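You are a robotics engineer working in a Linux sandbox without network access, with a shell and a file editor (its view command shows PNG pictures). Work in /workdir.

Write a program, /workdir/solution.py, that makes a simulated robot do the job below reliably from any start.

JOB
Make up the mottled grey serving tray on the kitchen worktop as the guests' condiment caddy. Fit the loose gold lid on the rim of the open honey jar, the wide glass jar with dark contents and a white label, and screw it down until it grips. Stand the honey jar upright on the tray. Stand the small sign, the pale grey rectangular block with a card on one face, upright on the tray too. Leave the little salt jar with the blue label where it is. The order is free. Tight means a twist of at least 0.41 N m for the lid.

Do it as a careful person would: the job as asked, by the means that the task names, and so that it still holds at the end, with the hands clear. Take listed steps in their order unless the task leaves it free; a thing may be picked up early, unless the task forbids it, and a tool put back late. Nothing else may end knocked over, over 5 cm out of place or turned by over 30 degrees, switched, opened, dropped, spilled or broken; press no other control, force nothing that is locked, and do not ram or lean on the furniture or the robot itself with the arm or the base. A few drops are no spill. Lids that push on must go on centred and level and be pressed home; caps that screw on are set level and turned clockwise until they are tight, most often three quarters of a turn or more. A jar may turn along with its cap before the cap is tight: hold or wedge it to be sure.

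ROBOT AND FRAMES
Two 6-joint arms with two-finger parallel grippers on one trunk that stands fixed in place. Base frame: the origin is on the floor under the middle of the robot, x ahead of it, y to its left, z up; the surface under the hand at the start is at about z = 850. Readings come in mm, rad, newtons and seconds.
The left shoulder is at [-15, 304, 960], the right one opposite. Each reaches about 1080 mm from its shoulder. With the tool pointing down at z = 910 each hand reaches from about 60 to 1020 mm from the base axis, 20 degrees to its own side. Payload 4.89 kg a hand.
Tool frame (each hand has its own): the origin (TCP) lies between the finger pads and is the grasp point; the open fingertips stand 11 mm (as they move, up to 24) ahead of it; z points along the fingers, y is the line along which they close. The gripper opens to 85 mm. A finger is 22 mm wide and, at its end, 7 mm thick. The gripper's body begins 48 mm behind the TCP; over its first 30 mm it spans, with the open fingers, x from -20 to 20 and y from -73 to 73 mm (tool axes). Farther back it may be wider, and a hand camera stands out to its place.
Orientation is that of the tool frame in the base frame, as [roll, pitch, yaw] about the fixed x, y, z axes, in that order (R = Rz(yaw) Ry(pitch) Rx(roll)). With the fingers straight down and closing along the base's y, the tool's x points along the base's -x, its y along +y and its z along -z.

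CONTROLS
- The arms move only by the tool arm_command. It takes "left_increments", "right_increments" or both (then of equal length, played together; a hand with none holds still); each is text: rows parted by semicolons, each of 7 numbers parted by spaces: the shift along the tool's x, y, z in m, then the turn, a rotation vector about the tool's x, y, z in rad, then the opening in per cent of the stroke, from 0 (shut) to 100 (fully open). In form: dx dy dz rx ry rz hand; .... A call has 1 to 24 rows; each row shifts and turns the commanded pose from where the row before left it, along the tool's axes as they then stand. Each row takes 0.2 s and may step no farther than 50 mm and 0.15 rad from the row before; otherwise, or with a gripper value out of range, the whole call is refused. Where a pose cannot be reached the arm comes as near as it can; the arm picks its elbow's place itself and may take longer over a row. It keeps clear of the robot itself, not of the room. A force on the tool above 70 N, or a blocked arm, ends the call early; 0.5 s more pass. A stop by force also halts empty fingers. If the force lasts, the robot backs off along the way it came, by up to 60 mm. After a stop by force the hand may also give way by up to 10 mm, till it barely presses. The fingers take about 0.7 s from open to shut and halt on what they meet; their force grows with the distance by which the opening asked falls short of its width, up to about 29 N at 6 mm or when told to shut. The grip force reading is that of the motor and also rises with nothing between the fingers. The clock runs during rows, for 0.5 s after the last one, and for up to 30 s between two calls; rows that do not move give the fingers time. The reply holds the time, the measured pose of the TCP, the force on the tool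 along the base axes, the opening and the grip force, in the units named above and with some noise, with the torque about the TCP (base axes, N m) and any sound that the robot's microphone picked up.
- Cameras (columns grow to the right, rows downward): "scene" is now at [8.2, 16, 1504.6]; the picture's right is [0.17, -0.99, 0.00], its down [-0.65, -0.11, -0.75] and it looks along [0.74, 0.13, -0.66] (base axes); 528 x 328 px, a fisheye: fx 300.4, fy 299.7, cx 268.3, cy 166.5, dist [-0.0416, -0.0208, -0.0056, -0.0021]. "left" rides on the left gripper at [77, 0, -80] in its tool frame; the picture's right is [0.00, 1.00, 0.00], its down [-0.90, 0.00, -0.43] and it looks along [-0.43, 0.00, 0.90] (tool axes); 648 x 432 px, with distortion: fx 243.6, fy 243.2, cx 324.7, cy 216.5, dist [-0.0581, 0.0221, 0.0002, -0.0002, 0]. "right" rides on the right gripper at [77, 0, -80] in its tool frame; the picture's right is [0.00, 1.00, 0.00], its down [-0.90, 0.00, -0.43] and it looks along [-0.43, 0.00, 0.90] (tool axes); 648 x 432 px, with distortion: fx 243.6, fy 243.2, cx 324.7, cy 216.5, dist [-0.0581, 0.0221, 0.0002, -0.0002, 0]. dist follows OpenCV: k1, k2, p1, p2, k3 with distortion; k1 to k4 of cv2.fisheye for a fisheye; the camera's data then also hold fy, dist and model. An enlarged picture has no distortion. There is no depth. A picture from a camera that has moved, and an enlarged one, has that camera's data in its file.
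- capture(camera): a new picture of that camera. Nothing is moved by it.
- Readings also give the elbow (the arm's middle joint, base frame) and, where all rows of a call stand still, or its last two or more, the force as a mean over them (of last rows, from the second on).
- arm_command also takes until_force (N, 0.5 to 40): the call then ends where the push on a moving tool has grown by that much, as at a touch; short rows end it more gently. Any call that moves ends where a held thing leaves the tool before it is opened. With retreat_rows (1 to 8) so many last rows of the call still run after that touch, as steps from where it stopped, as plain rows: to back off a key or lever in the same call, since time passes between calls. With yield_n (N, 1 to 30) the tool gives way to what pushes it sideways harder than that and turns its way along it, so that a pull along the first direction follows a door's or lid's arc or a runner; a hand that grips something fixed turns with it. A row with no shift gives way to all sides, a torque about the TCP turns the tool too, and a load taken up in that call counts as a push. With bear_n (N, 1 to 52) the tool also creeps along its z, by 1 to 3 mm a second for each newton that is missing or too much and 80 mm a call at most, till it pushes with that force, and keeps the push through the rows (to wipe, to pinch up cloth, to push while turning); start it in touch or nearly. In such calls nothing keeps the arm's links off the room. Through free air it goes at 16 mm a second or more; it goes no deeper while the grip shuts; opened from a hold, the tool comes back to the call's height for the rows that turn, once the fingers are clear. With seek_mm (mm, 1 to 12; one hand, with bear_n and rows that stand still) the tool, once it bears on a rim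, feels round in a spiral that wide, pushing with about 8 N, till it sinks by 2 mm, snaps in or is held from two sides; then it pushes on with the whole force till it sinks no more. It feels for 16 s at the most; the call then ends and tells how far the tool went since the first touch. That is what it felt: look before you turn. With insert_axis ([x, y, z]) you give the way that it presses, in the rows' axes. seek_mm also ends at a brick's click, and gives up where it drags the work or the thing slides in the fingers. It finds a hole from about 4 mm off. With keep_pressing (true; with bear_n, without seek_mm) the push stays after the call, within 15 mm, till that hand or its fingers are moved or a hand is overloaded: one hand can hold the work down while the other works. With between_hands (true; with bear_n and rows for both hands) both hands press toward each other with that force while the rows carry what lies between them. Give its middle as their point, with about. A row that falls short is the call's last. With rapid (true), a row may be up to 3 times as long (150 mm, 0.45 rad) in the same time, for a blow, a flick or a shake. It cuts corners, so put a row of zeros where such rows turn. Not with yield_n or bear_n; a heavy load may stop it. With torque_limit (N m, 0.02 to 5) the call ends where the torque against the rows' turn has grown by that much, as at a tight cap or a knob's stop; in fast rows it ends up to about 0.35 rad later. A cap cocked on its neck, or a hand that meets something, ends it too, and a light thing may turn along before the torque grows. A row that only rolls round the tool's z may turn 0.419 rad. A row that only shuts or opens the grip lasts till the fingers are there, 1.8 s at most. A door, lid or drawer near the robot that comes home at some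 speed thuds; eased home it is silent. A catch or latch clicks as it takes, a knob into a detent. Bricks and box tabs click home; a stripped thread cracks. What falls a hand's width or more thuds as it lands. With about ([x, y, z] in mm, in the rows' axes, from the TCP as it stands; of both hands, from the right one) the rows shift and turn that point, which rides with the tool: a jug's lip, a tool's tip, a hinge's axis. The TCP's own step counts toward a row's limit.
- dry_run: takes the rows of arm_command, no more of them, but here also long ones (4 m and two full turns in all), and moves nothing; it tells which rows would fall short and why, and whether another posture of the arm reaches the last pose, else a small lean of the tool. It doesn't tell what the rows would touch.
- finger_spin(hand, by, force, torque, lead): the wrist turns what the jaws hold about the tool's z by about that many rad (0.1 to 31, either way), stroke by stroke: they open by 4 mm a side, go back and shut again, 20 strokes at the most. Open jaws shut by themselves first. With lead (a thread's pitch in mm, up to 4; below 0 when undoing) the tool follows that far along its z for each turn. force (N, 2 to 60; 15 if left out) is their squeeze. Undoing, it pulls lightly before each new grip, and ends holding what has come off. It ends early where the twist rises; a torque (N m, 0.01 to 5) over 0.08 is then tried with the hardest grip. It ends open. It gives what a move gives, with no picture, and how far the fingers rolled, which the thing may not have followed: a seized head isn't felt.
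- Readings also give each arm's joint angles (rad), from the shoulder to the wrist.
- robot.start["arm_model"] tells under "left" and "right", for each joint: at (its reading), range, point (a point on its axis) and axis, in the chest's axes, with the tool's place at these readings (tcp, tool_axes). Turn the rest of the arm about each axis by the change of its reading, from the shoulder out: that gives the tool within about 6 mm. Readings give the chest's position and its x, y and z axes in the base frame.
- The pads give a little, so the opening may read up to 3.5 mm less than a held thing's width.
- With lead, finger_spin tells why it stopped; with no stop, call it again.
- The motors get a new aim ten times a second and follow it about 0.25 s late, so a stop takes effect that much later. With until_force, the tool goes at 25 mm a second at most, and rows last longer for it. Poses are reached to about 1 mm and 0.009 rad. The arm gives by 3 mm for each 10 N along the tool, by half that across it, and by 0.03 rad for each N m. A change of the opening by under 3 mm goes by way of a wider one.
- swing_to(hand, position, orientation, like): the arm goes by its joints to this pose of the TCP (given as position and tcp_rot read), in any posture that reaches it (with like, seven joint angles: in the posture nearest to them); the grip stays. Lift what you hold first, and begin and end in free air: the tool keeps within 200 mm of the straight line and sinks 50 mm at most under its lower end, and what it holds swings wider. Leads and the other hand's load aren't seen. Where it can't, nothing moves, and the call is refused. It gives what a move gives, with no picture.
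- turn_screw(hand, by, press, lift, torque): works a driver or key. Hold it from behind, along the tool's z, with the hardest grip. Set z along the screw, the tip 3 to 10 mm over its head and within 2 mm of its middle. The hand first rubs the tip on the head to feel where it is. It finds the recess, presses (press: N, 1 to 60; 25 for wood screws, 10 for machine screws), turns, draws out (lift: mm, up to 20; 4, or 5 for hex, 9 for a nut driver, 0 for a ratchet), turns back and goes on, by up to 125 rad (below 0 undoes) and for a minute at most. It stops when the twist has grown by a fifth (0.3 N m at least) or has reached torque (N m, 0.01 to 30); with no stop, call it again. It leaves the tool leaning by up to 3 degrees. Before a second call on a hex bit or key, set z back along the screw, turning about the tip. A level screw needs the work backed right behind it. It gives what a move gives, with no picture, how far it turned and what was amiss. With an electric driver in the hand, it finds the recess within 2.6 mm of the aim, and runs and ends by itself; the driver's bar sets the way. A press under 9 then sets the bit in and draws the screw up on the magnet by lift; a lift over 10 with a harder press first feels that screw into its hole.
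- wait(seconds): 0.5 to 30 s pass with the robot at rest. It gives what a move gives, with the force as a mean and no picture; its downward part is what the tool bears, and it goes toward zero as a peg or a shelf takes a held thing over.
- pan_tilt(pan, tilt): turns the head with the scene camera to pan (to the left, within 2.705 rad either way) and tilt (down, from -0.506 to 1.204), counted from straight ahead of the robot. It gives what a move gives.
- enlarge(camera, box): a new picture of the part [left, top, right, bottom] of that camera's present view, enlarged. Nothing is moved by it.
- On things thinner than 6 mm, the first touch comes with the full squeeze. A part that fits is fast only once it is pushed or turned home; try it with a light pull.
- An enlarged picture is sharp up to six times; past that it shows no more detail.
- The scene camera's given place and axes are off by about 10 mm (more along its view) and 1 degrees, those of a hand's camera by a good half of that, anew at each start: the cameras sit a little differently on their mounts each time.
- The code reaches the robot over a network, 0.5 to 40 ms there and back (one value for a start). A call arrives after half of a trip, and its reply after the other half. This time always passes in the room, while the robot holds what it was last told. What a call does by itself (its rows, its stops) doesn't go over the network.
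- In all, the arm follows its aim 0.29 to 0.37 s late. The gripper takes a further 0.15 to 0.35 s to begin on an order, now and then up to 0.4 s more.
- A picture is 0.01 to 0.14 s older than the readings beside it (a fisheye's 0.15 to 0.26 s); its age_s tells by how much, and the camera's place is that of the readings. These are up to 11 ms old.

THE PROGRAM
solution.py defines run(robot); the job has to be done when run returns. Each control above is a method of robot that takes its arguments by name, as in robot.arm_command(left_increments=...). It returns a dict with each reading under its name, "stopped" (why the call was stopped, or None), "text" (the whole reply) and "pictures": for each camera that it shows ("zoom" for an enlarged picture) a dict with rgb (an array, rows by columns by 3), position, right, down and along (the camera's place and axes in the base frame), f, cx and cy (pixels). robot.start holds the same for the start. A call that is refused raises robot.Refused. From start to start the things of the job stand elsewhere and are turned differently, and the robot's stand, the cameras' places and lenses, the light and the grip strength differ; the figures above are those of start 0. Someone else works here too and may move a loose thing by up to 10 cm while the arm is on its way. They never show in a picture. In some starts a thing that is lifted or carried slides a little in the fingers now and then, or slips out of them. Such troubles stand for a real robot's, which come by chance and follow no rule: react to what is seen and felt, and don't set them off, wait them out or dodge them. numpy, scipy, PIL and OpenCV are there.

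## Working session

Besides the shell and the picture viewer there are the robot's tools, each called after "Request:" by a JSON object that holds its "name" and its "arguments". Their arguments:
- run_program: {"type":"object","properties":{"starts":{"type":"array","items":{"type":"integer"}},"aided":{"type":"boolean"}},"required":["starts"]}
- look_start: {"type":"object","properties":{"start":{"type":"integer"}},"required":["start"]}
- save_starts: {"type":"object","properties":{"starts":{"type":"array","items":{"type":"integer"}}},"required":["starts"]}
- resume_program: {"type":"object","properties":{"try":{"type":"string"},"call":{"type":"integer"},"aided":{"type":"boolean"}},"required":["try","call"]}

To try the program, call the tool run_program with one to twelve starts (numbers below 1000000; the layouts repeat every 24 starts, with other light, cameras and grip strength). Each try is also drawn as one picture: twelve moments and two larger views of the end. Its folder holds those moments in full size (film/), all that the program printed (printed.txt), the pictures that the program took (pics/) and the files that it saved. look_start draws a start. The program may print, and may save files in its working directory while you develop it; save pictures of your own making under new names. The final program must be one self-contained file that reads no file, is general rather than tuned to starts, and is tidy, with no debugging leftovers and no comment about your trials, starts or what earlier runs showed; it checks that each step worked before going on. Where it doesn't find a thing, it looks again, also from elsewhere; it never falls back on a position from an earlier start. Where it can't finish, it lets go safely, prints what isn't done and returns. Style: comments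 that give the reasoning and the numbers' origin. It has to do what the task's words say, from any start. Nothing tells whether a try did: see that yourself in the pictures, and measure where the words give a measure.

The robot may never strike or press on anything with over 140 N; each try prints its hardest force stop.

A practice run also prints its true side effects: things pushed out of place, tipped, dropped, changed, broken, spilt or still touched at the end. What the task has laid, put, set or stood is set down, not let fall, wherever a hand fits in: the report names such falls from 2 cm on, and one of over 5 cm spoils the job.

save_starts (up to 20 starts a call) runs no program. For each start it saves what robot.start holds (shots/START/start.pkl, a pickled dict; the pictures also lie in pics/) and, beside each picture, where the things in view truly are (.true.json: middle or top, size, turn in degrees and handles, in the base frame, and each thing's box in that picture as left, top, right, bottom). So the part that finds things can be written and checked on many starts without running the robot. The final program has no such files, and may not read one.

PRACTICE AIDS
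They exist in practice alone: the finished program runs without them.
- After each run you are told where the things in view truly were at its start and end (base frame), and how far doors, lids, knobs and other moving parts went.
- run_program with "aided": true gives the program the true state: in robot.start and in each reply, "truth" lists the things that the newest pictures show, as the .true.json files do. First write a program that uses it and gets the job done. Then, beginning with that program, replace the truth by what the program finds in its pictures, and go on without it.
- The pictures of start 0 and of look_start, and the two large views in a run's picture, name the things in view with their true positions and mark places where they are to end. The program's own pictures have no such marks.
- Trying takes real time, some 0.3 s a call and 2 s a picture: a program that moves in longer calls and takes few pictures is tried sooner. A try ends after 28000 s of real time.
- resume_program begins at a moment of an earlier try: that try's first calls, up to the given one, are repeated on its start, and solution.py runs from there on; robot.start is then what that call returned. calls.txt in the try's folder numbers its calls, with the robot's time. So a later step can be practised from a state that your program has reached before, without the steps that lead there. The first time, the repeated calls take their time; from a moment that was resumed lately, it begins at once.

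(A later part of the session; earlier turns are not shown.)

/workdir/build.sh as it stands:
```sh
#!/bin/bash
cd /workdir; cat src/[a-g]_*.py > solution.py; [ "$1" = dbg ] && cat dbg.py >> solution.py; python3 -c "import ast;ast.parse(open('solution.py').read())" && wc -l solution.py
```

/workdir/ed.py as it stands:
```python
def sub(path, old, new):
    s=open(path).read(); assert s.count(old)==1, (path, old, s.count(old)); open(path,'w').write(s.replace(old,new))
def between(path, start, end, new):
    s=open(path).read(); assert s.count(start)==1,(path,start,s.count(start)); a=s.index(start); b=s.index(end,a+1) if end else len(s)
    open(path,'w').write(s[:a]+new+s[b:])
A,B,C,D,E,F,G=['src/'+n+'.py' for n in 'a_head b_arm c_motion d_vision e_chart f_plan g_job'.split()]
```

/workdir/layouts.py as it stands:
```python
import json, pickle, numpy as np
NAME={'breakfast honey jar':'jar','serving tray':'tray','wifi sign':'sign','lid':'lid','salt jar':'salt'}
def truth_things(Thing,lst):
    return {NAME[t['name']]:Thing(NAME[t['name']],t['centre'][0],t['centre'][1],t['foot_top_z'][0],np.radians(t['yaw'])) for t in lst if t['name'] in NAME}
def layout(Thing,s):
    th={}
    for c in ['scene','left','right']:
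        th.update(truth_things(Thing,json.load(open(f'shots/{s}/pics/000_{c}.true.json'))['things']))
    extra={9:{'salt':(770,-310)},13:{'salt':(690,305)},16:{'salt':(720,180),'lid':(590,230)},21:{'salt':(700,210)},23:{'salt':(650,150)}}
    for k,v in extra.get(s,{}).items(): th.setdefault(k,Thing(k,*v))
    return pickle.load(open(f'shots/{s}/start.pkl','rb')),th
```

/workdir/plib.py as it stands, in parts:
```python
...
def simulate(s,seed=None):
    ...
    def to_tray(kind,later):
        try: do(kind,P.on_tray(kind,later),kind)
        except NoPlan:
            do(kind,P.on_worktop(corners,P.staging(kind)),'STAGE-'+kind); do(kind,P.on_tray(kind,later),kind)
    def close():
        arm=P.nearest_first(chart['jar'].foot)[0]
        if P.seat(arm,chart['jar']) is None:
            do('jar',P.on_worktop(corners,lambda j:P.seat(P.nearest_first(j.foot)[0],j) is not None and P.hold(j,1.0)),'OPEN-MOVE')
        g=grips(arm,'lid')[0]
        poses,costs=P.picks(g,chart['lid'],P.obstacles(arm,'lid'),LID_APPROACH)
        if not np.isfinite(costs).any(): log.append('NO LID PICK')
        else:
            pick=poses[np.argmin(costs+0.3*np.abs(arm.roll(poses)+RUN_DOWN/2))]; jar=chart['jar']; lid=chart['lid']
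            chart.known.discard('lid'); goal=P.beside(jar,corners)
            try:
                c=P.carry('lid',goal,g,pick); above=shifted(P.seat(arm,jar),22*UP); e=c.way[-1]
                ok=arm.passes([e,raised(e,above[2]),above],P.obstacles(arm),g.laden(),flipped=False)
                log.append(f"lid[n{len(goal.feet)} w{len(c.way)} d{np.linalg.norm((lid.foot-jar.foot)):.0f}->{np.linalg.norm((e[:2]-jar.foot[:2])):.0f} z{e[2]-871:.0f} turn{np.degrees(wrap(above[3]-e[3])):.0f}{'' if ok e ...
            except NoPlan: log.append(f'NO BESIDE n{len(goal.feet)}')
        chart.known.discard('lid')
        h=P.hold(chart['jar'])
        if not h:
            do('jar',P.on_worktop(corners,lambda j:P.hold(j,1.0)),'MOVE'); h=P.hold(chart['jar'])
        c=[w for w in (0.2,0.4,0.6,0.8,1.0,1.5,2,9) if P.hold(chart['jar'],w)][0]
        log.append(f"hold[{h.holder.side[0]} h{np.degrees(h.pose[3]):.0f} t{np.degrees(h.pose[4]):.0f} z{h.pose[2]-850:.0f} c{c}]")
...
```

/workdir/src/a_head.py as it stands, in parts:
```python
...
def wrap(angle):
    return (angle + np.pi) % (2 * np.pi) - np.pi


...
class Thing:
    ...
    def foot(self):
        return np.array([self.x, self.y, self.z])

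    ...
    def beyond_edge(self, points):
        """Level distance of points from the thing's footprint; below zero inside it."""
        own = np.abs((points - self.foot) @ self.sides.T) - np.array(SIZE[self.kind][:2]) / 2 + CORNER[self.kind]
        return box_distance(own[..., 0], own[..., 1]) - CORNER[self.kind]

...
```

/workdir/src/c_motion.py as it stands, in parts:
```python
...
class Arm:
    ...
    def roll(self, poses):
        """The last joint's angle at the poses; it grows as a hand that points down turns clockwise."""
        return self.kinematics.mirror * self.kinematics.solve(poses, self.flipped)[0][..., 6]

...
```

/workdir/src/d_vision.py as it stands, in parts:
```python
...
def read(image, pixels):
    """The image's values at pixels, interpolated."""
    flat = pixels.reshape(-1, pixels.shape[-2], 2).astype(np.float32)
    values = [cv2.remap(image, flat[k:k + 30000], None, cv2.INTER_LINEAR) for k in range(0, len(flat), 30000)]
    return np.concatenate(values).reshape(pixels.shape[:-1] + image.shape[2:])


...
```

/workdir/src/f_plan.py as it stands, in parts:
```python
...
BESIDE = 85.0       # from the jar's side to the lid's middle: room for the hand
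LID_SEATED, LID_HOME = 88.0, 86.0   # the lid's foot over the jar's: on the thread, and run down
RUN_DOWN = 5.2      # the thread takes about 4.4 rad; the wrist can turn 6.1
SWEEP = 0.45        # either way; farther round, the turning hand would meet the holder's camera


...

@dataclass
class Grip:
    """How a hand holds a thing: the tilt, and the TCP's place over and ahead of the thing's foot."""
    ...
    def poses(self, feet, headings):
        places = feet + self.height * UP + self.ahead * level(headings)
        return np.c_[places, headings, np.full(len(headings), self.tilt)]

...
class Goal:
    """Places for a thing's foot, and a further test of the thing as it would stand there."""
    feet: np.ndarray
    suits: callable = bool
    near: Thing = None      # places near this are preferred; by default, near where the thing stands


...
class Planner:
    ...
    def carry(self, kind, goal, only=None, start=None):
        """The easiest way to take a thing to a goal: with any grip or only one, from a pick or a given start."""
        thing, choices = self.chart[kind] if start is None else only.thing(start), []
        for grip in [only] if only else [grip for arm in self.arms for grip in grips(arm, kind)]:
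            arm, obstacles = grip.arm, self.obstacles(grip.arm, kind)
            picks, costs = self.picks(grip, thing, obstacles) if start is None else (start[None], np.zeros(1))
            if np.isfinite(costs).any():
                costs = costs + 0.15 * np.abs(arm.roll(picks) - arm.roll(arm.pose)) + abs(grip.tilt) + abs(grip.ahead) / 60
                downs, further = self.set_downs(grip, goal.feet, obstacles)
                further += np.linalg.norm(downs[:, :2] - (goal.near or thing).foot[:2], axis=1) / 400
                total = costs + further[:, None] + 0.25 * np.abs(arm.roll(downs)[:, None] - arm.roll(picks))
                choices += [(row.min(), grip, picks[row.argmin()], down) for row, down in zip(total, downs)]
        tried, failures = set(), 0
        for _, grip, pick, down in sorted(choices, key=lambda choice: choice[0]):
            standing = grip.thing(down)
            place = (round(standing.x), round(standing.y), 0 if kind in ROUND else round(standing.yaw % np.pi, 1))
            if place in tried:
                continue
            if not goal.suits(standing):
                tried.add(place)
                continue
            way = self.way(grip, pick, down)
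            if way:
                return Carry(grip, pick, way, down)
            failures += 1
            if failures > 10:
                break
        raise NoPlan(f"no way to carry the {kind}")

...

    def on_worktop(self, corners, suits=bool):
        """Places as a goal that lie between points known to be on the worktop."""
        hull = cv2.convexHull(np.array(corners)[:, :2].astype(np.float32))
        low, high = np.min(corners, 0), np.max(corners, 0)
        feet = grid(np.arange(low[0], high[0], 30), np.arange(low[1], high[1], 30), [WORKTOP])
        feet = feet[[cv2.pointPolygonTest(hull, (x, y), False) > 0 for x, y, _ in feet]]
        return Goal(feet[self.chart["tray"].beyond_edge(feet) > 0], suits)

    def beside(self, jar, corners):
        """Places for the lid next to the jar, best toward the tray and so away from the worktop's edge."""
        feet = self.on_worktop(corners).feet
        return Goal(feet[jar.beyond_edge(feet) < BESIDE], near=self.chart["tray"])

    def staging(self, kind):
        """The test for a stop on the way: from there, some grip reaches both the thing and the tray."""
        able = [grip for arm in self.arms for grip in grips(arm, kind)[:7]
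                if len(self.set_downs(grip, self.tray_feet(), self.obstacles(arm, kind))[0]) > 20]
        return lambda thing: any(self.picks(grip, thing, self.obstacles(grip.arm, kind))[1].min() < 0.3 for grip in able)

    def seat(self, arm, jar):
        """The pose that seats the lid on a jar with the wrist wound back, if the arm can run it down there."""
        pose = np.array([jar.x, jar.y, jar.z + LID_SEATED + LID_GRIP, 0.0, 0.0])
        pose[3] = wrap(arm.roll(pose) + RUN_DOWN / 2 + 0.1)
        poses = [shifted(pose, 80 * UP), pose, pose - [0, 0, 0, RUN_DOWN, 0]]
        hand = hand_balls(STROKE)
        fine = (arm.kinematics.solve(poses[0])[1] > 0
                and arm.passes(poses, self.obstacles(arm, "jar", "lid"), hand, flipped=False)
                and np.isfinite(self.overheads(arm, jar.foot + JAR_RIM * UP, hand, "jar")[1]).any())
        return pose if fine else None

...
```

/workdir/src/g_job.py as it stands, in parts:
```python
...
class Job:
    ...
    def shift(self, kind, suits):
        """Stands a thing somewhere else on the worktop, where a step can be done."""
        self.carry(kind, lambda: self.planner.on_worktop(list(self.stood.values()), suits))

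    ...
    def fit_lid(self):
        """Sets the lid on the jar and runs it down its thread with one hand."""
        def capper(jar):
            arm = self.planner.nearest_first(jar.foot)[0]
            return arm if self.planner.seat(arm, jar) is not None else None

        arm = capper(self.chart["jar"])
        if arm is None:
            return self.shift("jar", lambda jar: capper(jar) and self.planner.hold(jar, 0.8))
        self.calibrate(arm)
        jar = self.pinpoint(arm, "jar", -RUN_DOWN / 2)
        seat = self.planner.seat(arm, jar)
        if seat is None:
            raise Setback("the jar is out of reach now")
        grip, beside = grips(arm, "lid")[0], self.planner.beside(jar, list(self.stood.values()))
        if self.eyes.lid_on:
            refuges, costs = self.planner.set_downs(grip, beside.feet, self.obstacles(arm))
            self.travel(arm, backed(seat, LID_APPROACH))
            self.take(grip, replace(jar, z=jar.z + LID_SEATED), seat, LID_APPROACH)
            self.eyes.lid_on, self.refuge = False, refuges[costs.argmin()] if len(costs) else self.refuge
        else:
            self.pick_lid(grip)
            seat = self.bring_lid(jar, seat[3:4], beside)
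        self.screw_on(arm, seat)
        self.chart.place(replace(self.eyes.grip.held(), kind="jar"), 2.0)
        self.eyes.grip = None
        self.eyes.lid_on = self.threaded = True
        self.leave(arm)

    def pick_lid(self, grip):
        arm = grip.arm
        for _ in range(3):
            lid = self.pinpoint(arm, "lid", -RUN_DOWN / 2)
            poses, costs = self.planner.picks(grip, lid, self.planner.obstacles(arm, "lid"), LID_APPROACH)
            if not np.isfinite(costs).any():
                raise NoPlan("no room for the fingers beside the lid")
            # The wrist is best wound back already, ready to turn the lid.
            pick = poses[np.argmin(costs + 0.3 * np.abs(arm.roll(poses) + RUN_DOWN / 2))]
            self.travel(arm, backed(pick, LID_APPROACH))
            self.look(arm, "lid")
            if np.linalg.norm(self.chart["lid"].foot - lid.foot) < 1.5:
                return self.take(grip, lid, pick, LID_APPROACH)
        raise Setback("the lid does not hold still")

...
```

```bash
cd /workdir && python3 - <<'E'
from ed import *
between(F,'''    """Places for a thing's foot, and a further''','@dataclass\nclass Carry','''    """Places for a thing's foot, a test of the thing as it would stand there, and a cost of the hand's poses."""
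    feet: np.ndarray
    suits: callable = lambda thing: True
    cost: callable = lambda poses: 0.0


''')
sub(F,'''(goal.near or thing).foot[:2], axis=1) / 400''','''thing.foot[:2], axis=1) / 400 + goal.cost(downs)''')
between(F,'    def beside(self, jar, corners):','    def staging','''    def beside(self, arm, jar, corners):
        """Places for the lid next to the jar; best away from the worktop's edge, with the wrist wound back."""
        feet, tray = self.worktop_feet(corners), self.chart["tray"]
        return Goal(feet[jar.beyond_edge(feet) < BESIDE],
                    cost=lambda poses: tray.beyond_edge(poses[:, :3]) / 200 + np.abs(arm.roll(poses) - WOUND_BACK))

''')
between(F,'    def on_worktop(self','        hull =','''    def worktop_feet(self, corners):
        """Places off the tray that lie between points known to be on the worktop."""
''')
sub(F,'''        return Goal(feet[self.chart["tray"].beyond_edge(feet) > 0], suits)''','''        return feet[self.chart["tray"].beyond_edge(feet) > 0]''')
sub(F,'''RUN_DOWN = 5.2      # the thread takes about 4.4 rad; the wrist can turn 6.1
''','''RUN_DOWN = 5.2      # the thread takes about 4.4 rad; the wrist can turn 6.1
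WOUND_BACK = -RUN_DOWN / 2 - 0.1    # the wrist's roll before it
''')
sub(F,"wrap(arm.roll(pose) + RUN_DOWN / 2 + 0.1)","wrap(arm.roll(pose) - WOUND_BACK)")
sub(G,"lambda: self.planner.on_worktop(list(self.stood.values()), suits))","lambda: Goal(self.planner.worktop_feet(list(self.stood.values())), suits))")
sub(G,"self.planner.beside(jar, list(self.stood.values()))","self.planner.beside(arm, jar, list(self.stood.values()))")
s=open(G).read().replace('"jar", -RUN_DOWN / 2)','"jar", WOUND_BACK)').replace('"lid", -RUN_DOWN / 2)','"lid", WOUND_BACK)').replace('arm.roll(poses) + RUN_DOWN / 2','arm.roll(poses) - WOUND_BACK'); open(G,'w').write(s)
s=open('plib.py').read().replace('P.beside(jar,corners)','P.beside(arm,jar,corners)').replace('P.on_worktop(corners,','Goal(P.worktop_feet(corners),'); open('plib.py','w').write(s)
E
./build.sh dbg; export OMP_NUM_THREADS=1; (python3 plib.py - 0 12 > /tmp/a.txt & python3 plib.py - 12 24 > /tmp/b.txt; wait); cat /tmp/a.txt /tmp/b.txt | grep -o "lid\[[^]]*\]\|NO [A-Z ]*" | tr '\n' ' '
```

```text
1821 solution.py
lid[n26 w5 d154->110 z28 turn14] lid[n30 w3 d99->105 z12 turn-0] lid[n33 w2 d254->118 z12 turn-3] lid[n40 w2 d233->108 z12 turn-1] lid[n22 w2 d199->117 z12 turn16] lid[n27 w4 d127->102 z12 turn12] lid[n21 w2 d261->91 z12 turn50] lid[n29 w4 d142->105 z12 turn-2] lid[n20 w3 d144->115 z12 turn15] lid[n23 w2 d269->117 z12 turn36] lid[n14 w2 d109->120 z12 turn15] lid[n16 w2 d219->118 z12 turn19] lid[n18 w2 d195->112 z12 turn14] lid[n31 w2 d171->114 z12 turn17] lid[n22 w4 d184->81 z12 turn-11] lid[n22 w3 d143->118 z12 turn1] lid[n39 w2 d210->113 z12 turn31] lid[n20 w2 d200->96 z12 turn30] lid[n29 w3 d140->117 z12 turn-4] lid[n19 w2 d170->118 z12 turn17] lid[n25 w2 d194->120 z12 turn18] lid[n24 w2 d131->96 z12 turn13] lid[n22 w3 d106->107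 z12 turn79] lid[n23 w2 d197->97 z12 turn36] 
```

Request:
{"name": "run_program", "arguments": {"starts": [2,16,5,7,8,9,11,12,14,15,17,22], "aided": true}}

```text
start 2: the program ran to its end; ended at 329 s after 190 calls; force stops 0; side effects: none; picture: runs/018_start2/film.png
truly, at the start (base frame, mm): breakfast honey jar middle [858.0, -177.0, 898.0], turned -36.0 degrees; serving tray middle [1072.0, -257.0, 858.0], turned 128.0 degrees; wifi sign middle [916.0, -23.0, 907.0], turned -107.0 degrees; lid middle [651.0, -325.0, 857.0], turned -45.0 degrees; salt jar middle [783.0, -376.0, 892.0], turned -45.0 degrees
truly, at the end (base frame, mm): breakfast honey jar middle [996.0, -374.0, 902.0], turned -102.0 degrees; serving tray middle [1072.0, -257.0, 858.0], turned 128.0 degrees; wifi sign middle [1019.0, -242.0, 911.0], turned -136.0 degrees; back left burner knob middle [318.0, 509.0, 760.0], turned to 0.0 degrees (shut 0.0, open 160.0); back right burner knob middle [361.0, 467.0, 760.0], turned to 0.0 degrees (shut 0.0, open 160.0); lid middle [612.0, -923.0, 1019.0], turned -115.0 degrees; kitchen tap spout middle [466.0, -954.0, 1146.0], turned to 0.0 degrees (shut 0.0, open 60.0); scouring paste tub middle [681.0, -844.0, 899.0], turned -115.0 degrees; front right burner knob middle [403.0, 424.0, 760.0], turned to 0.0 degrees (shut 0.0, open 160.0); washing-up liquid bottle middle [612.0, -923.0, 940.0], turned -115.0 degrees; glass hob lid middle [672.0, 927.0, 1175.0], turned to 90.0 degrees (shut 0.0, open 90.0); salt jar middle [783.0, -376.0, 892.0], turned -45.0 degrees
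truly, parts that move: back left burner knob turns from 0 (shut) to 160 (open) degrees: 0 at the start, 0 to 0 on the way, 0 at the end; back right burner knob turns from 0 (shut) to 160 (open) degrees: 0 at the start, 0 to 0 on the way, 0 at the end; front left burner knob turns from 0 (shut) to 160 (open) degrees: 0 at the start, 0 to 0 on the way, 0 at the end; front right burner knob turns from 0 (shut) to 160 (open) degrees: 0 at the start, 0 to 0 on the way, 0 at the end; oven timer turns from 0 (shut) to 200 (open) degrees: 0 at the start, 0 to 0 on the way, 0 at the end; oven dial turns from 0 (shut) to 190 (open) degrees: 0 at the start, 0 to 0 on the way, 0 at the end; glass hob lid turns from 0 (shut) to 90 (open) degrees: 90 at the start, 90 to 90 on the way, 90 at the end; kitchen tap spout turns from 0 (shut) to 60 (open) degrees: 0 at the start, 0 to 0 on the way, 0 at the end
[329] Done.
cpu 24s views 24 twist 0.60 jar: margin 43 foot 854.0 tilt 0; sign: margin 59 foot 854.0 tilt 0; lid over jar 45.0 tilt 0

start 16: the program ran to its end; ended at 647 s after 480 calls; force stops 0; side effects: none; picture: runs/018_start16/film.png
truly, at the start (base frame, mm): breakfast honey jar middle [694.0, 412.0, 898.0], turned -65.0 degrees; serving tray middle [896.0, 480.0, 858.0], turned 3.0 degrees; wifi sign middle [606.0, 566.0, 907.0], turned 59.0 degrees
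truly, at the end (base frame, mm): breakfast honey jar middle [856.0, 370.0, 902.0], turned -135.0 degrees; serving tray middle [896.0, 480.0, 858.0], turned 3.0 degrees; wifi sign middle [881.0, 508.0, 911.0], turned 45.0 degrees
truly, parts that move: lighter trigger slides from 0 (shut) to 3 (open) mm: -0 at the start, -0 to -0 on the way, -0 at the end; pan cupboard door turns from 0 (shut) to 88 (open) degrees: 0 at the start, 0 to 0 on the way, 0 at the end; kitchen tap spout turns from 0 (shut) to 60 (open) degrees: 0 at the start, 0 to 0 on the way, 0 at the end
[138] Setback: the lid has slipped out of the fingers.
[647] Done.
cpu 42s views 34 twist 0.61 jar: margin 49 foot 854.0 tilt 0; sign: margin 59 foot 854.0 tilt 0; lid over jar 45.0 tilt 0

start 5: the program ran to its end; ended at 366 s after 213 calls; force stops 0; side effects: none; picture: runs/018_start5/film.png
truly, at the start (base frame, mm): breakfast honey jar middle [704.0, -199.0, 898.0], turned 57.0 degrees; serving tray middle [1088.0, -203.0, 858.0], turned -57.0 degrees; wifi sign middle [871.0, 24.0, 907.0], turned -76.0 degrees; lid middle [615.0, -290.0, 857.0], turned -45.0 degrees; salt jar middle [724.0, -365.0, 892.0], turned -45.0 degrees
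truly, at the end (base frame, mm): breakfast honey jar middle [1002.0, -314.0, 902.0], turned 1.0 degrees; serving tray middle [1088.0, -203.0, 858.0], turned -57.0 degrees; wifi sign middle [1021.0, -196.0, 911.0], turned -135.0 degrees; scouring paste tub middle [646.0, -808.0, 899.0], turned -115.0 degrees; kitchen tap spout middle [431.0, -919.0, 1146.0], turned to 0.0 degrees (shut 0.0, open 60.0); washing-up liquid bottle middle [577.0, -887.0, 940.0], turned -115.0 degrees; back right burner knob middle [325.0, 502.0, 760.0], turned to 0.0 degrees (shut 0.0, open 160.0); front right burner knob middle [368.0, 460.0, 760.0], turned to 0.0 degrees (shut 0.0, open 160.0); glass hob lid middle [637.0, 963.0, 1175.0], turned to 90.0 degrees (shut 0.0, open 90.0); salt jar middle [724.0, -365.0, 892.0], turned -45.0 degrees; oven dial middle [155.0, 672.0, 760.0], turned to 0.0 degrees (shut 0.0, open 190.0); kitchen tap lever middle [452.0, -1024.0, 925.0], turned to -0.0 degrees (shut 0.0, open 40.0)
truly, parts that move: back right burner knob turns from 0 (shut) to 160 (open) degrees: 0 at the start, 0 to 0 on the way, 0 at the end; front right burner knob turns from 0 (shut) to 160 (open) degrees: 0 at the start, 0 to 0 on the way, 0 at the end; back left burner knob turns from 0 (shut) to 160 (open) degrees: 0 at the start, 0 to 0 on the way, 0 at the end; front left burner knob turns from 0 (shut) to 160 (open) degrees: 0 at the start, 0 to 0 on the way, 0 at the end; oven timer turns from 0 (shut) to 200 (open) degrees: 0 at the start, 0 to 0 on the way, 0 at the end; glass hob lid turns from 0 (shut) to 90 (open) degrees: 90 at the start, 90 to 90 on the way, 90 at the end; oven dial turns from 0 (shut) to 190 (open) degrees: 0 at the start, 0 to 0 on the way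, 0 at the end; kitchen tap spout turns from 0 (shut) to 60 (open) degrees: 0 at the start, 0 to 0 on the way, 0 at the end
[76] Setback: the sign is not where it was expected.
[366] Done.
cpu 29s views 28 twist 0.59 jar: margin 42 foot 854.0 tilt 0; sign: margin 56 foot 854.0 tilt 0; lid over jar 45.0 tilt 0

start 7: the program ran to its end; ended at 342 s after 205 calls; force stops 0; side effects: none; picture: runs/018_start7/film.png
truly, at the start (base frame, mm): breakfast honey jar middle [710.0, -184.0, 898.0], turned 106.0 degrees; serving tray middle [1073.0, -145.0, 858.0], turned 132.0 degrees; wifi sign middle [867.0, 81.0, 907.0], turned 151.0 degrees; lid middle [615.0, -290.0, 857.0], turned -45.0 degrees; salt jar middle [786.0, -303.0, 892.0], turned -45.0 degrees
truly, at the end (base frame, mm): breakfast honey jar middle [1008.0, -266.0, 902.0], turned 74.0 degrees; serving tray middle [1073.0, -145.0, 858.0], turned 132.0 degrees; wifi sign middle [1026.0, -170.0, 911.0], turned 166.0 degrees; scouring paste tub middle [646.0, -808.0, 899.0], turned -115.0 degrees; kitchen tap spout middle [431.0, -919.0, 1146.0], turned to 0.0 degrees (shut 0.0, open 60.0); washing-up liquid bottle middle [576.0, -887.0, 940.0], turned -115.0 degrees; back right burner knob middle [325.0, 502.0, 760.0], turned to 0.0 degrees (shut 0.0, open 160.0); front right burner knob middle [368.0, 460.0, 760.0], turned to 0.0 degrees (shut 0.0, open 160.0); glass hob lid middle [637.0, 962.0, 1175.0], turned to 90.0 degrees (shut 0.0, open 90.0); oven dial middle [156.0, 672.0, 760.0], turned to 0.0 degrees (shut 0.0, open 190.0); kitchen tap lever middle [452.0, -1024.0, 925.0], turned to -0.0 degrees (shut 0.0, open 40.0)
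truly, parts that move: back right burner knob turns from 0 (shut) to 160 (open) degrees: 0 at the start, 0 to 0 on the way, 0 at the end; back left burner knob turns from 0 (shut) to 160 (open) degrees: 0 at the start, 0 to 0 on the way, 0 at the end; front right burner knob turns from 0 (shut) to 160 (open) degrees: 0 at the start, 0 to 0 on the way, 0 at the end; front left burner knob turns from 0 (shut) to 160 (open) degrees: 0 at the start, 0 to 0 on the way, 0 at the end; oven timer turns from 0 (shut) to 200 (open) degrees: 0 at the start, 0 to 0 on the way, 0 at the end; glass hob lid turns from 0 (shut) to 90 (open) degrees: 90 at the start, 90 to 90 on the way, 90 at the end; oven dial turns from 0 (shut) to 190 (open) degrees: 0 at the start, 0 to 0 on the way, 0 at the end; kitchen tap spout turns from 0 (shut) to 60 (open) degrees: 0 at the start, 0 to 0 on the way, 0 at the end
[342] Done.
cpu 23s views 24 twist 0.58 jar: margin 46 foot 854.0 tilt 0; sign: margin 56 foot 854.0 tilt 0; lid over jar 45.0 tilt 0

start 8: the program ran to its end; ended at 333 s after 185 calls; force stops 0; side effects: none; picture: runs/018_start8/film.png
truly, at the start (base frame, mm): breakfast honey jar middle [697.0, -172.0, 898.0], turned -3.0 degrees; serving tray middle [901.0, -428.0, 858.0], turned 134.0 degrees; wifi sign middle [967.0, -75.0, 907.0], turned 17.0 degrees; salt jar middle [644.0, -445.0, 892.0], turned -45.0 degrees; lid middle [615.0, -290.0, 857.0], turned -45.0 degrees
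truly, at the end (base frame, mm): breakfast honey jar middle [818.0, -468.0, 902.0], turned -88.0 degrees; serving tray middle [901.0, -428.0, 858.0], turned 134.0 degrees; wifi sign middle [943.0, -369.0, 911.0], turned 0.0 degrees; scouring paste tub middle [646.0, -808.0, 899.0], turned -115.0 degrees; salt jar middle [644.0, -445.0, 892.0], turned -45.0 degrees; kitchen tap spout middle [431.0, -919.0, 1146.0], turned to 0.0 degrees (shut 0.0, open 60.0); washing-up liquid bottle middle [577.0, -887.0, 940.0], turned -115.0 degrees; back right burner knob middle [325.0, 502.0, 760.0], turned to 0.0 degrees (shut 0.0, open 160.0); front right burner knob middle [368.0, 460.0, 760.0], turned to 0.0 degrees (shut 0.0, open 160.0); oven timer middle [198.0, 630.0, 760.0], turned to 0.0 degrees (shut 0.0, open 200.0); glass hob lid middle [637.0, 963.0, 1175.0], turned to 90.0 degrees (shut 0.0, open 90.0); lid middle [818.0, -468.0, 947.0], turned -15.0 degrees; kitchen tap lever middle [452.0, -1024.0, 925.0], turned to -0.0 degrees (shut 0.0, open 40.0)
truly, parts that move: back right burner knob turns from 0 (shut) to 160 (open) degrees: 0 at the start, 0 to 0 on the way, 0 at the end; back left burner knob turns from 0 (shut) to 160 (open) degrees: 0 at the start, 0 to 0 on the way, 0 at the end; front right burner knob turns from 0 (shut) to 160 (open) degrees: 0 at the start, 0 to 0 on the way, 0 at the end; front left burner knob turns from 0 (shut) to 160 (open) degrees: 0 at the start, 0 to 0 on the way, 0 at the end; oven timer turns from 0 (shut) to 200 (open) degrees: 0 at the start, 0 to 0 on the way, 0 at the end; glass hob lid turns from 0 (shut) to 90 (open) degrees: 90 at the start, 90 to 90 on the way, 90 at the end; oven dial turns from 0 (shut) to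 190 (open) degrees: 0 at the start, 0 to 0 on the way, 0 at the end; kitchen tap spout turns from 0 (shut) to 60 (open) degrees: 0 at the start, 0 to 0 on the way, 0 at the end
[333] Done.
cpu 32s views 26 twist 0.57 jar: margin 67 foot 854.0 tilt 0; sign: margin 61 foot 854.0 tilt 0; lid over jar 45.0 tilt 0

start 9: the program ran to its end; ended at 373 s after 217 calls; force stops 0; side effects: none; picture: runs/018_start9/film.png
truly, at the start (base frame, mm): breakfast honey jar middle [776.0, -74.0, 898.0], turned 178.0 degrees; serving tray middle [1044.0, -177.0, 858.0], turned -49.0 degrees; wifi sign middle [901.0, -7.0, 907.0], turned -120.0 degrees; lid middle [615.0, -290.0, 857.0], turned -45.0 degrees
truly, at the end (base frame, mm): breakfast honey jar middle [992.0, -280.0, 902.0], turned 113.0 degrees; serving tray middle [1044.0, -177.0, 858.0], turned -49.0 degrees; wifi sign middle [952.0, -200.0, 911.0], turned -149.0 degrees; lid middle [577.0, -887.0, 1019.0], turned -115.0 degrees; scouring paste tub middle [646.0, -808.0, 899.0], turned -115.0 degrees; kitchen tap spout middle [431.0, -919.0, 1146.0], turned to 0.0 degrees (shut 0.0, open 60.0); washing-up liquid bottle middle [577.0, -887.0, 940.0], turned -115.0 degrees; back right burner knob middle [325.0, 502.0, 760.0], turned to 0.0 degrees (shut 0.0, open 160.0); front right burner knob middle [368.0, 460.0, 760.0], turned to 0.0 degrees (shut 0.0, open 160.0); oven timer middle [198.0, 630.0, 760.0], turned to 0.0 degrees (shut 0.0, open 200.0); glass hob lid middle [637.0, 963.0, 1175.0], turned to 90.0 degrees (shut 0.0, open 90.0); oven dial middle [155.0, 672.0, 760.0], turned to 0.0 degrees (shut 0.0, open 190.0); kitchen tap lever middle [452.0, -1024.0, 925.0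], turned to -0.0 degrees (shut 0.0, open 40.0)
truly, parts that move: back right burner knob turns from 0 (shut) to 160 (open) degrees: 0 at the start, 0 to 0 on the way, 0 at the end; back left burner knob turns from 0 (shut) to 160 (open) degrees: 0 at the start, 0 to 0 on the way, 0 at the end; front right burner knob turns from 0 (shut) to 160 (open) degrees: 0 at the start, 0 to 0 on the way, 0 at the end; front left burner knob turns from 0 (shut) to 160 (open) degrees: 0 at the start, 0 to 0 on the way, 0 at the end; oven timer turns from 0 (shut) to 200 (open) degrees: 0 at the start, 0 to 0 on the way, 0 at the end; glass hob lid turns from 0 (shut) to 90 (open) degrees: 90 at the start, 90 to 90 on the way, 90 at the end; kitchen tap spout turns from 0 (shut) to 60 (open) degrees: 0 at the start, 0 to 0 on the way, 0 at the end; lighter trigger slides from 0 (shut) to 3 (open) mm: -0 at the start, -0 to -0 on the way, -0 at the end
[128] Setback: the lid has slipped out of the fingers.
[373] Done.
cpu 32s views 30 twist 0.61 jar: margin 52 foot 854.0 tilt 0; sign: margin 57 foot 854.0 tilt 0; lid over jar 45.0 tilt 0

start 11: the program ran to its end; ended at 304 s after 175 calls; force stops 0; side effects: none; picture: runs/018_start11/film.png
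truly, at the start (base frame, mm): breakfast honey jar middle [735.0, -107.0, 898.0], turned -109.0 degrees; serving tray middle [1024.0, -308.0, 858.0], turned 138.0 degrees; wifi sign middle [955.0, -95.0, 907.0], turned -111.0 degrees; salt jar middle [718.0, -371.0, 892.0], turned -45.0 degrees; lid middle [615.0, -290.0, 857.0], turned -45.0 degrees
truly, at the end (base frame, mm): breakfast honey jar middle [941.0, -354.0, 902.0], turned -175.0 degrees; serving tray middle [1024.0, -308.0, 858.0], turned 138.0 degrees; wifi sign middle [1029.0, -241.0, 911.0], turned -134.0 degrees; lid middle [576.0, -887.0, 1019.0], turned -115.0 degrees; scouring paste tub middle [646.0, -808.0, 899.0], turned -115.0 degrees; kitchen tap spout middle [431.0, -919.0, 1146.0], turned to 0.0 degrees (shut 0.0, open 60.0); washing-up liquid bottle middle [576.0, -887.0, 940.0], turned -115.0 degrees; back right burner knob middle [325.0, 502.0, 760.0], turned to 0.0 degrees (shut 0.0, open 160.0); front right burner knob middle [368.0, 460.0, 760.0], turned to 0.0 degrees (shut 0.0, open 160.0); salt jar middle [718.0, -371.0, 892.0], turned -45.0 degrees; glass hob lid middle [637.0, 962.0, 1175.0], turned to 90.0 degrees (shut 0.0, open 90.0); oven dial middle [156.0, 672.0, 760.0], turned to 0.0 degrees (shut 0.0, open 190.0); kitchen tap lever middle [452.0, -1024.0, 925.0], turned to -0.0 degrees (shut 0.0, open 40.0)
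truly, parts that move: back right burner knob turns from 0 (shut) to 160 (open) degrees: 0 at the start, 0 to 0 on the way, 0 at the end; back left burner knob turns from 0 (shut) to 160 (open) degrees: 0 at the start, 0 to 0 on the way, 0 at the end; front right burner knob turns from 0 (shut) to 160 (open) degrees: 0 at the start, 0 to 0 on the way, 0 at the end; front left burner knob turns from 0 (shut) to 160 (open) degrees: 0 at the start, 0 to 0 on the way, 0 at the end; oven timer turns from 0 (shut) to 200 (open) degrees: 0 at the start, 0 to 0 on the way, 0 at the end; glass hob lid turns from 0 (shut) to 90 (open) degrees: 90 at the start, 90 to 90 on the way, 90 at the end; kitchen tap spout turns from 0 (shut) to 60 (open) degrees: 0 at the start, 0 to 0 on the way, 0 at the end; oven dial turns from 0 (shut) to 190 (open) degrees: 0 at the start, 0 to 0 on the way, 0 at the end
[304] Done.
cpu 24s views 24 twist 0.57 jar: margin 65 foot 854.0 tilt 0; sign: margin 67 foot 854.0 tilt 0; lid over jar 45.0 tilt 0

start 12: the program ran to its end; ended at 356 s after 206 calls; force stops 0; side effects: none; picture: runs/018_start12/film.png
truly, at the start (base frame, mm): breakfast honey jar middle [766.0, -167.0, 898.0], turned 164.0 degrees; serving tray middle [1013.0, -396.0, 858.0], turned 140.0 degrees; wifi sign middle [1002.0, -142.0, 907.0], turned 48.0 degrees; lid middle [651.0, -325.0, 857.0], turned -45.0 degrees; salt jar middle [738.0, -483.0, 892.0], turned -45.0 degrees
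truly, at the end (base frame, mm): breakfast honey jar middle [947.0, -433.0, 902.0], turned 98.0 degrees; serving tray middle [1028.0, -414.0, 858.0], turned 135.0 degrees; wifi sign middle [1029.0, -313.0, 911.0], turned 45.0 degrees; back left burner knob middle [318.0, 509.0, 760.0], turned to 0.0 degrees (shut 0.0, open 160.0); back right burner knob middle [361.0, 467.0, 760.0], turned to 0.0 degrees (shut 0.0, open 160.0); lid middle [612.0, -923.0, 1019.0], turned -115.0 degrees; kitchen tap spout middle [467.0, -954.0, 1146.0], turned to 0.0 degrees (shut 0.0, open 60.0); scouring paste tub middle [681.0, -843.0, 899.0], turned -115.0 degrees; front right burner knob middle [403.0, 425.0, 760.0], turned to 0.0 degrees (shut 0.0, open 160.0); salt jar middle [738.0, -483.0, 892.0], turned -45.0 degrees; washing-up liquid bottle middle [612.0, -923.0, 940.0], turned -115.0 degrees; glass hob lid middle [672.0, 927.0, 1175.0], turned to 90.0 degrees (shut 0.0, open 90.0)
truly, parts that move: back left burner knob turns from 0 (shut) to 160 (open) degrees: 0 at the start, 0 to 0 on the way, 0 at the end; back right burner knob turns from 0 (shut) to 160 (open) degrees: 0 at the start, 0 to 0 on the way, 0 at the end; front left burner knob turns from 0 (shut) to 160 (open) degrees: 0 at the start, 0 to 0 on the way, 0 at the end; front right burner knob turns from 0 (shut) to 160 (open) degrees: 0 at the start, 0 to 0 on the way, 0 at the end; oven timer turns from 0 (shut) to 200 (open) degrees: 0 at the start, 0 to 0 on the way, 0 at the end; glass hob lid turns from 0 (shut) to 90 (open) degrees: 90 at the start, 90 to 90 on the way, 90 at the end; coffee maker lid turns from 0 (shut) to 85 (open) degrees: -0 at the start, -0 to -0 on the way, -0 at the end;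 lighter trigger slides from 0 (shut) to 3 (open) mm: -0 at the start, -0 to -0 on the way, -0 at the end
[66] Setback: the sign was held up on its way.
[356] Done.
cpu 29s views 27 twist 0.56 jar: margin 52 foot 854.0 tilt 0; sign: margin 39 foot 854.0 tilt 0; lid over jar 45.0 tilt 0

start 14: the program ran to its end; ended at 320 s after 177 calls; force stops 0; side effects: none; picture: runs/018_start14/film.png
truly, at the start (base frame, mm): breakfast honey jar middle [758.0, -104.0, 898.0], turned 64.0 degrees; serving tray middle [969.0, -241.0, 858.0], turned -52.0 degrees; wifi sign middle [901.0, 5.0, 907.0], turned 35.0 degrees; salt jar middle [665.0, -339.0, 892.0], turned -45.0 degrees; lid middle [651.0, -254.0, 857.0], turned -45.0 degrees
truly, at the end (base frame, mm): breakfast honey jar middle [868.0, -284.0, 902.0], turned -2.0 degrees; serving tray middle [969.0, -241.0, 858.0], turned -52.0 degrees; wifi sign middle [978.0, -203.0, 911.0], turned 15.0 degrees; kitchen tap spout middle [467.0, -883.0, 1146.0], turned to 0.0 degrees (shut 0.0, open 60.0); lid middle [612.0, -852.0, 1019.0], turned -115.0 degrees; washing-up liquid bottle middle [612.0, -852.0, 940.0], turned -115.0 degrees; scouring paste tub middle [681.0, -773.0, 899.0], turned -115.0 degrees; back right burner knob middle [361.0, 538.0, 760.0], turned to 0.0 degrees (shut 0.0, open 160.0); front right burner knob middle [403.0, 495.0, 760.0], turned to 0.0 degrees (shut 0.0, open 160.0); kitchen tap lever middle [488.0, -989.0, 925.0], turned to -0.0 degrees (shut 0.0, open 40.0); salt jar middle [665.0, -339.0, 892.0], turned -45.0 degrees; oven dial middle [191.0, 707.0, 760.0], turned to 0.0 degrees (shut 0.0, open 190.0)
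truly, parts that move: back right burner knob turns from 0 (shut) to 160 (open) degrees: 0 at the start, 0 to 0 on the way, 0 at the end; back left burner knob turns from 0 (shut) to 160 (open) degrees: 0 at the start, 0 to 0 on the way, 0 at the end; front right burner knob turns from 0 (shut) to 160 (open) degrees: 0 at the start, 0 to 0 on the way, 0 at the end; front left burner knob turns from 0 (shut) to 160 (open) degrees: 0 at the start, 0 to 0 on the way, 0 at the end; oven timer turns from 0 (shut) to 200 (open) degrees: 0 at the start, 0 to 0 on the way, 0 at the end; oven dial turns from 0 (shut) to 190 (open) degrees: 0 at the start, 0 to 0 on the way, 0 at the end; kitchen tap spout turns from 0 (shut) to 60 (open) degrees: 0 at the start, 0 to 0 on the way, 0 at the end; kitchen tap lever turns from 0 (shut) to 40 (open) degrees: -0 at the start, -0 to -0 on the way, -0 at the end
[320] Done.
cpu 30s views 24 twist 0.60 jar: margin 67 foot 854.0 tilt 0; sign: margin 64 foot 854.0 tilt 0; lid over jar 45.0 tilt 0

start 15: the program ran to its end; ended at 376 s after 219 calls; force stops 0; side effects: none; picture: runs/018_start15/film.png
truly, at the start (base frame, mm): breakfast honey jar middle [677.0, -161.0, 898.0], turned 120.0 degrees; serving tray middle [1088.0, -185.0, 858.0], turned -42.0 degrees; wifi sign middle [896.0, 54.0, 907.0], turned -26.0 degrees; lid middle [615.0, -290.0, 857.0], turned -45.0 degrees; salt jar middle [784.0, -305.0, 892.0], turned -45.0 degrees
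truly, at the end (base frame, mm): breakfast honey jar middle [1035.0, -309.0, 902.0], turned 67.0 degrees; serving tray middle [1088.0, -185.0, 858.0], turned -42.0 degrees; wifi sign middle [1040.0, -210.0, 911.0], turned -15.0 degrees; scouring paste tub middle [646.0, -808.0, 899.0], turned -115.0 degrees; kitchen tap spout middle [431.0, -919.0, 1146.0], turned to 0.0 degrees (shut 0.0, open 60.0); washing-up liquid bottle middle [576.0, -887.0, 940.0], turned -115.0 degrees; back right burner knob middle [325.0, 502.0, 760.0], turned to 0.0 degrees (shut 0.0, open 160.0); front right burner knob middle [368.0, 460.0, 760.0], turned to 0.0 degrees (shut 0.0, open 160.0); glass hob lid middle [637.0, 962.0, 1175.0], turned to 90.0 degrees (shut 0.0, open 90.0); oven dial middle [156.0, 672.0, 760.0], turned to 0.0 degrees (shut 0.0, open 190.0); kitchen tap lever middle [452.0, -1024.0, 925.0], turned to -0.0 degrees (shut 0.0, open 40.0)
truly, parts that move: back right burner knob turns from 0 (shut) to 160 (open) degrees: 0 at the start, 0 to 0 on the way, 0 at the end; back left burner knob turns from 0 (shut) to 160 (open) degrees: 0 at the start, 0 to 0 on the way, 0 at the end; front right burner knob turns from 0 (shut) to 160 (open) degrees: 0 at the start, 0 to 0 on the way, 0 at the end; front left burner knob turns from 0 (shut) to 160 (open) degrees: 0 at the start, 0 to 0 on the way, 0 at the end; oven timer turns from 0 (shut) to 200 (open) degrees: 0 at the start, 0 to 0 on the way, 0 at the end; glass hob lid turns from 0 (shut) to 90 (open) degrees: 90 at the start, 90 to 90 on the way, 90 at the end; oven dial turns from 0 (shut) to 190 (open) degrees: 0 at the start, 0 to 0 on the way, 0 at the end; kitchen tap spout turns from 0 (shut) to 60 (open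) degrees: 0 at the start, 0 to 0 on the way, 0 at the end
[66] Setback: the sign has sunk in the fingers.
[376] Done.
cpu 29s views 26 twist 0.65 jar: margin 48 foot 854.0 tilt 0; sign: margin 49 foot 854.0 tilt 0; lid over jar 45.0 tilt 0

start 17: the program ran to its end; ended at 326 s after 191 calls; force stops 0; side effects: none; picture: runs/018_start17/film.png
truly, at the start (base frame, mm): breakfast honey jar middle [761.0, -153.0, 898.0], turned 38.0 degrees; serving tray middle [1054.0, -218.0, 858.0], turned -42.0 degrees; wifi sign middle [885.0, -135.0, 907.0], turned -132.0 degrees; lid middle [615.0, -290.0, 857.0], turned -45.0 degrees; salt jar middle [750.0, -339.0, 892.0], turned -45.0 degrees
truly, at the end (base frame, mm): breakfast honey jar middle [1001.0, -343.0, 902.0], turned -8.0 degrees; serving tray middle [1054.0, -219.0, 858.0], turned -42.0 degrees; wifi sign middle [986.0, -222.0, 911.0], turned -134.0 degrees; lid middle [576.0, -887.0, 1019.0], turned -115.0 degrees; scouring paste tub middle [646.0, -808.0, 899.0], turned -115.0 degrees; kitchen tap spout middle [431.0, -919.0, 1146.0], turned to 0.0 degrees (shut 0.0, open 60.0); washing-up liquid bottle middle [576.0, -887.0, 940.0], turned -115.0 degrees; back right burner knob middle [325.0, 502.0, 760.0], turned to 0.0 degrees (shut 0.0, open 160.0); front right burner knob middle [368.0, 460.0, 760.0], turned to 0.0 degrees (shut 0.0, open 160.0); glass hob lid middle [637.0, 962.0, 1175.0], turned to 90.0 degrees (shut 0.0, open 90.0); oven dial middle [156.0, 672.0, 760.0], turned to 0.0 degrees (shut 0.0, open 190.0); kitchen tap lever middle [452.0, -1024.0, 925.0], turned to -0.0 degrees (shut 0.0, open 40.0); salt jar middle [750.0, -339.0, 892.0], turned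 -45.0 degrees
truly, parts that move: back right burner knob turns from 0 (shut) to 160 (open) degrees: 0 at the start, 0 to 0 on the way, 0 at the end; back left burner knob turns from 0 (shut) to 160 (open) degrees: 0 at the start, 0 to 0 on the way, 0 at the end; front right burner knob turns from 0 (shut) to 160 (open) degrees: 0 at the start, 0 to 0 on the way, 0 at the end; front left burner knob turns from 0 (shut) to 160 (open) degrees: 0 at the start, 0 to 0 on the way, 0 at the end; oven timer turns from 0 (shut) to 200 (open) degrees: 0 at the start, 0 to 0 on the way, 0 at the end; glass hob lid turns from 0 (shut) to 90 (open) degrees: 90 at the start, 90 to 90 on the way, 90 at the end; oven dial turns from 0 (shut) to 190 (open) degrees: 0 at the start, 0 to 0 on the way, 0 at the end; kitchen tap spout turns from 0 (shut) to 60 (open) degrees: 0 at the start, 0 to 0 on the way, 0 at the end
[326] Done.
cpu 28s views 24 twist 0.56 jar: margin 48 foot 854.0 tilt 0; sign: margin 59 foot 854.0 tilt 0; lid over jar 45.0 tilt 0

start 22: the program ran to its end; ended at 353 s after 191 calls; force stops 0; side effects: none; picture: runs/018_start22/film.png
truly, at the start (base frame, mm): breakfast honey jar middle [686.0, 276.0, 898.0], turned -53.0 degrees; serving tray middle [825.0, 563.0, 858.0], turned 175.0 degrees; wifi sign middle [626.0, 643.0, 907.0], turned 84.0 degrees; lid middle [590.0, 230.0, 857.0], turned 0.0 degrees; salt jar middle [669.0, 180.0, 892.0], turned 0.0 degrees
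truly, at the end (base frame, mm): breakfast honey jar middle [807.0, 676.0, 902.0], turned -74.0 degrees; serving tray middle [825.0, 563.0, 858.0], turned 175.0 degrees; wifi sign middle [775.0, 496.0, 911.0], turned 75.0 degrees; lid middle [807.0, 676.0, 947.0], turned -126.0 degrees
truly, parts that move: lighter trigger slides from 0 (shut) to 3 (open) mm: -0 at the start, -0 to -0 on the way, -0 at the end; coffee maker lid turns from 0 (shut) to 85 (open) degrees: -0 at the start, -0 to -0 on the way, -0 at the end; coffee maker switch turns from 0 (shut) to 36 (open) degrees: -0 at the start, -0 to -0 on the way, -0 at the end; pan cupboard door turns from 0 (shut) to 88 (open) degrees: 0 at the start, 0 to 0 on the way, 0 at the end; kitchen tap spout turns from 0 (shut) to 60 (open) degrees: 0 at the start, 0 to 0 on the way, 0 at the end; kitchen tap lever turns from 0 (shut) to 40 (open) degrees: -0 at the start, -0 to -0 on the way, -0 at the end
[353] Done.
cpu 41s views 27 twist 0.56 jar: margin 64 foot 854.0 tilt 0; sign: margin 56 foot 854.0 tilt 0; lid over jar 45.0 tilt 0
```

```bash
cd /workdir && sh() { echo "=== $1"; awk -F'[][]' -v a=$2 -v b=$3 '$2+0>a && $2+0<b' runs/$1/log.txt | grep -v "twist" | cut -c1-${4:-200}; }; sh 018_start12 40 110; sh 018_start15 45 100; sh 018_start5 55 100
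```

```text
=== 018_start12
[  40.8]  fol#8 r: lid 0.95 (-0.4,-1.6 ±8) | salt 0.85 (0.2,-2.4 ±8) | jar 0.54 (-0.3,-0.8 ±0)
[  40.8] stand_on_tray sign 
[  48.1]  fol#9 r: tray 0.23 (1.5,-1.9,-0d ±12) | sign 1.00 (0.3,0.4,0d ±7)
[  50.3]    load 0.05
[  50.3] take sign right tilt 40 ahead 0 heading 48 [1002.3 -141.6  955.6]
[  59.4]   took: gap 40.1 grip force 35.8 ahead -0.2 height 105.3
[  64.8]    TRUTH moved tray [1013.0, -396.0, 858.0] -> [1028.0, -414.0, 858.0] yaw 140.0 135.0
[  64.8]    arm r {'until_force': 2.0} at [1013.1 -214.7  983.9] F [-1.6  1.  -0.3] M [0.07, 0.13, -0.08] gap 40.1 ose now lies on the row's line, as far along as the tool got
[  65.9]    arm r {'until_force': 2.0} at [1012.8 -214.9  983.9] F [-0.1  0.5 -1.3] M [-0.01, 0.07, -0.02] gap 40.1 ose now lies on the row's line, as far along as the tool got
[  65.9] Setback: the sign was held up on its way.
[  65.9] make_safe 
[  65.9] put_down 
[  70.3] touch_down 
[  71.8]    arm r {'until_force': 5.0} at [1001.4 -141.1  983.8] F [-0.2  0.1  1.4] M [-0.04, -0.02, 0.0] gap 40.1 ose now lies on the row's line, as far along as the tool got
[  71.8]   touch_down -> 878.5 {'lid': ([651.0, -325.0, 857.0], -45.0, 0), 'jar': ([766.0, -167.0, 898.0], 164.0, 0), 'sign': ([1007.0, -134.0, 908.0], 50.0, 1)}
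[  87.0]  fol#10 r: tray 0.11 (-13.2,16.5,5d ±12) | sign 0.96 (-4.1,-5.4,-1d ±9)
[  87.0] stand_on_tray sign 
[  93.2]  fol#11 r: sign 0.97 (-3.2,-4.4,-0d ±8)
[  95.2]    load -0.42
[  95.2] take sign right tilt -40 ahead 0 heading -130 [1003.8 -137.4  955.6]
[ 104.1]   took: gap 40.0 grip force 35.7 ahead 0.1 height 105.8
=== 018_start15
[  48.3]  fol#8 r: tray 0.85 (-0.5,0.4,-1d ±9) | sign 0.80 (0.5,0.1,-0d ±9)
[  50.1]    load 0.60
[  50.1] take sign right tilt -52 ahead 0 heading 154 [896.5  54.1 961.3]
[  59.8]   took: gap 40.1 grip force 28.8 ahead -0.3 height 111.2
[  66.2]    load -0.70
[  66.2] Setback: the sign has sunk in the fingers.
[  66.2] make_safe 
[  66.2] put_down 
[  66.2] touch_down 
[  67.6]    arm r {'until_force': 5.0} at [935.4 -16.6 974.3] F [-0.5  0.5  0.6] M [-0.01, -0.04, -0.01] gap 40.1 ose now lies on the row's line, as far along as the tool got
[  67.6]   touch_down -> 863.0999999999999 {'lid': ([615.0, -290.0, 857.0], -45.0, 0), 'jar': ([677.0, -161.0, 898.0], 120.0, 0), 'sign': ([931.0, -15.0, 908.0], -24.0, 0)}
[  85.0]  fol#9 r: tray 0.90 (0.3,1.4,-1d ±8) | sign 0.86 (3.0,-0.1,0d ±8)
[  85.0] stand_on_tray sign 
[  92.0]  fol#10 r: tray 0.93 (0.1,1.4,-1d ±8) | sign 0.75/w0.75 (2.8,-0.3,-0d ±7)
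[  94.4]    load -0.21
[  94.4] take sign right tilt -52 ahead 0 heading 157 [932.8 -15.3 961.3]
=== 018_start5
[  58.2]   took: gap 41.1 grip force 33.8 ahead 0.7 height 101.6
[  64.2]    load 1.29
[  65.2]  fol#7 l: jar 0.17 (0.5,-0.3 ±0)
[  67.5]  fol#8 s: tray 0.93 (-0.1,-4.4,-0d ±10) | lid 0.83 (-1.7,-1.4 ±9) | salt 0.69 (-0.1,-4.0 ±11) | jar 0.52 (0.5,-0.3 ±0)
[  67.5] touch_down 
[  70.2]    arm l {'until_force': 5.0} at [825.3 -39.1 951.5] F [-0.5 -0.5  1. ] M [-0.09, -0.09, 0.02] gap 41.1 ose now lies on the row's line, as far along as the tool got
[  70.2]   touch_down -> 849.9 {'lid': ([615.0, -290.0, 857.0], -45.0, 0), 'jar': ([704.0, -199.0, 898.0], 57.0, 0), 'sign': ([825.0, -38.0, 908.0], -88.0, 0)}
[  75.8]  fol#9 l: tray 0.82 (0.5,-4.0,-0d ±9) | lid 0.63 (-2.6,-1.3 ±8) | salt 0.37/w0.37 (-0.6,-3.8 ±10) | sign 0.37/w0.42 (1.3,-2.8,-2d ±10) | jar 0.31 (0.5,-0.3 ±0)
[  75.8] Setback: the sign is not where it was expected.
[  75.8] make_safe 
[  75.8] put_down 
[  83.0] survey 
[  85.2]  fol#10 s: tray 0.96 (0.4,-4.0,-0d ±9) | lid 0.82 (-2.8,-1.1 ±8) | salt 0.68 (-0.5,-3.4 ±9) | jar 0.54 (0.5,-0.3 ±0)
[  85.2]  dis#10 s: sign w0.94 (-2.4,-1.8,0d ±24)
[  93.4]  fol#11 r: tray 0.99 (0.3,-3.2,-0d ±9) | sign 0.95 (-0.7,-1.7,-1d ±10)
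[  93.4] stand_on_tray sign 
```

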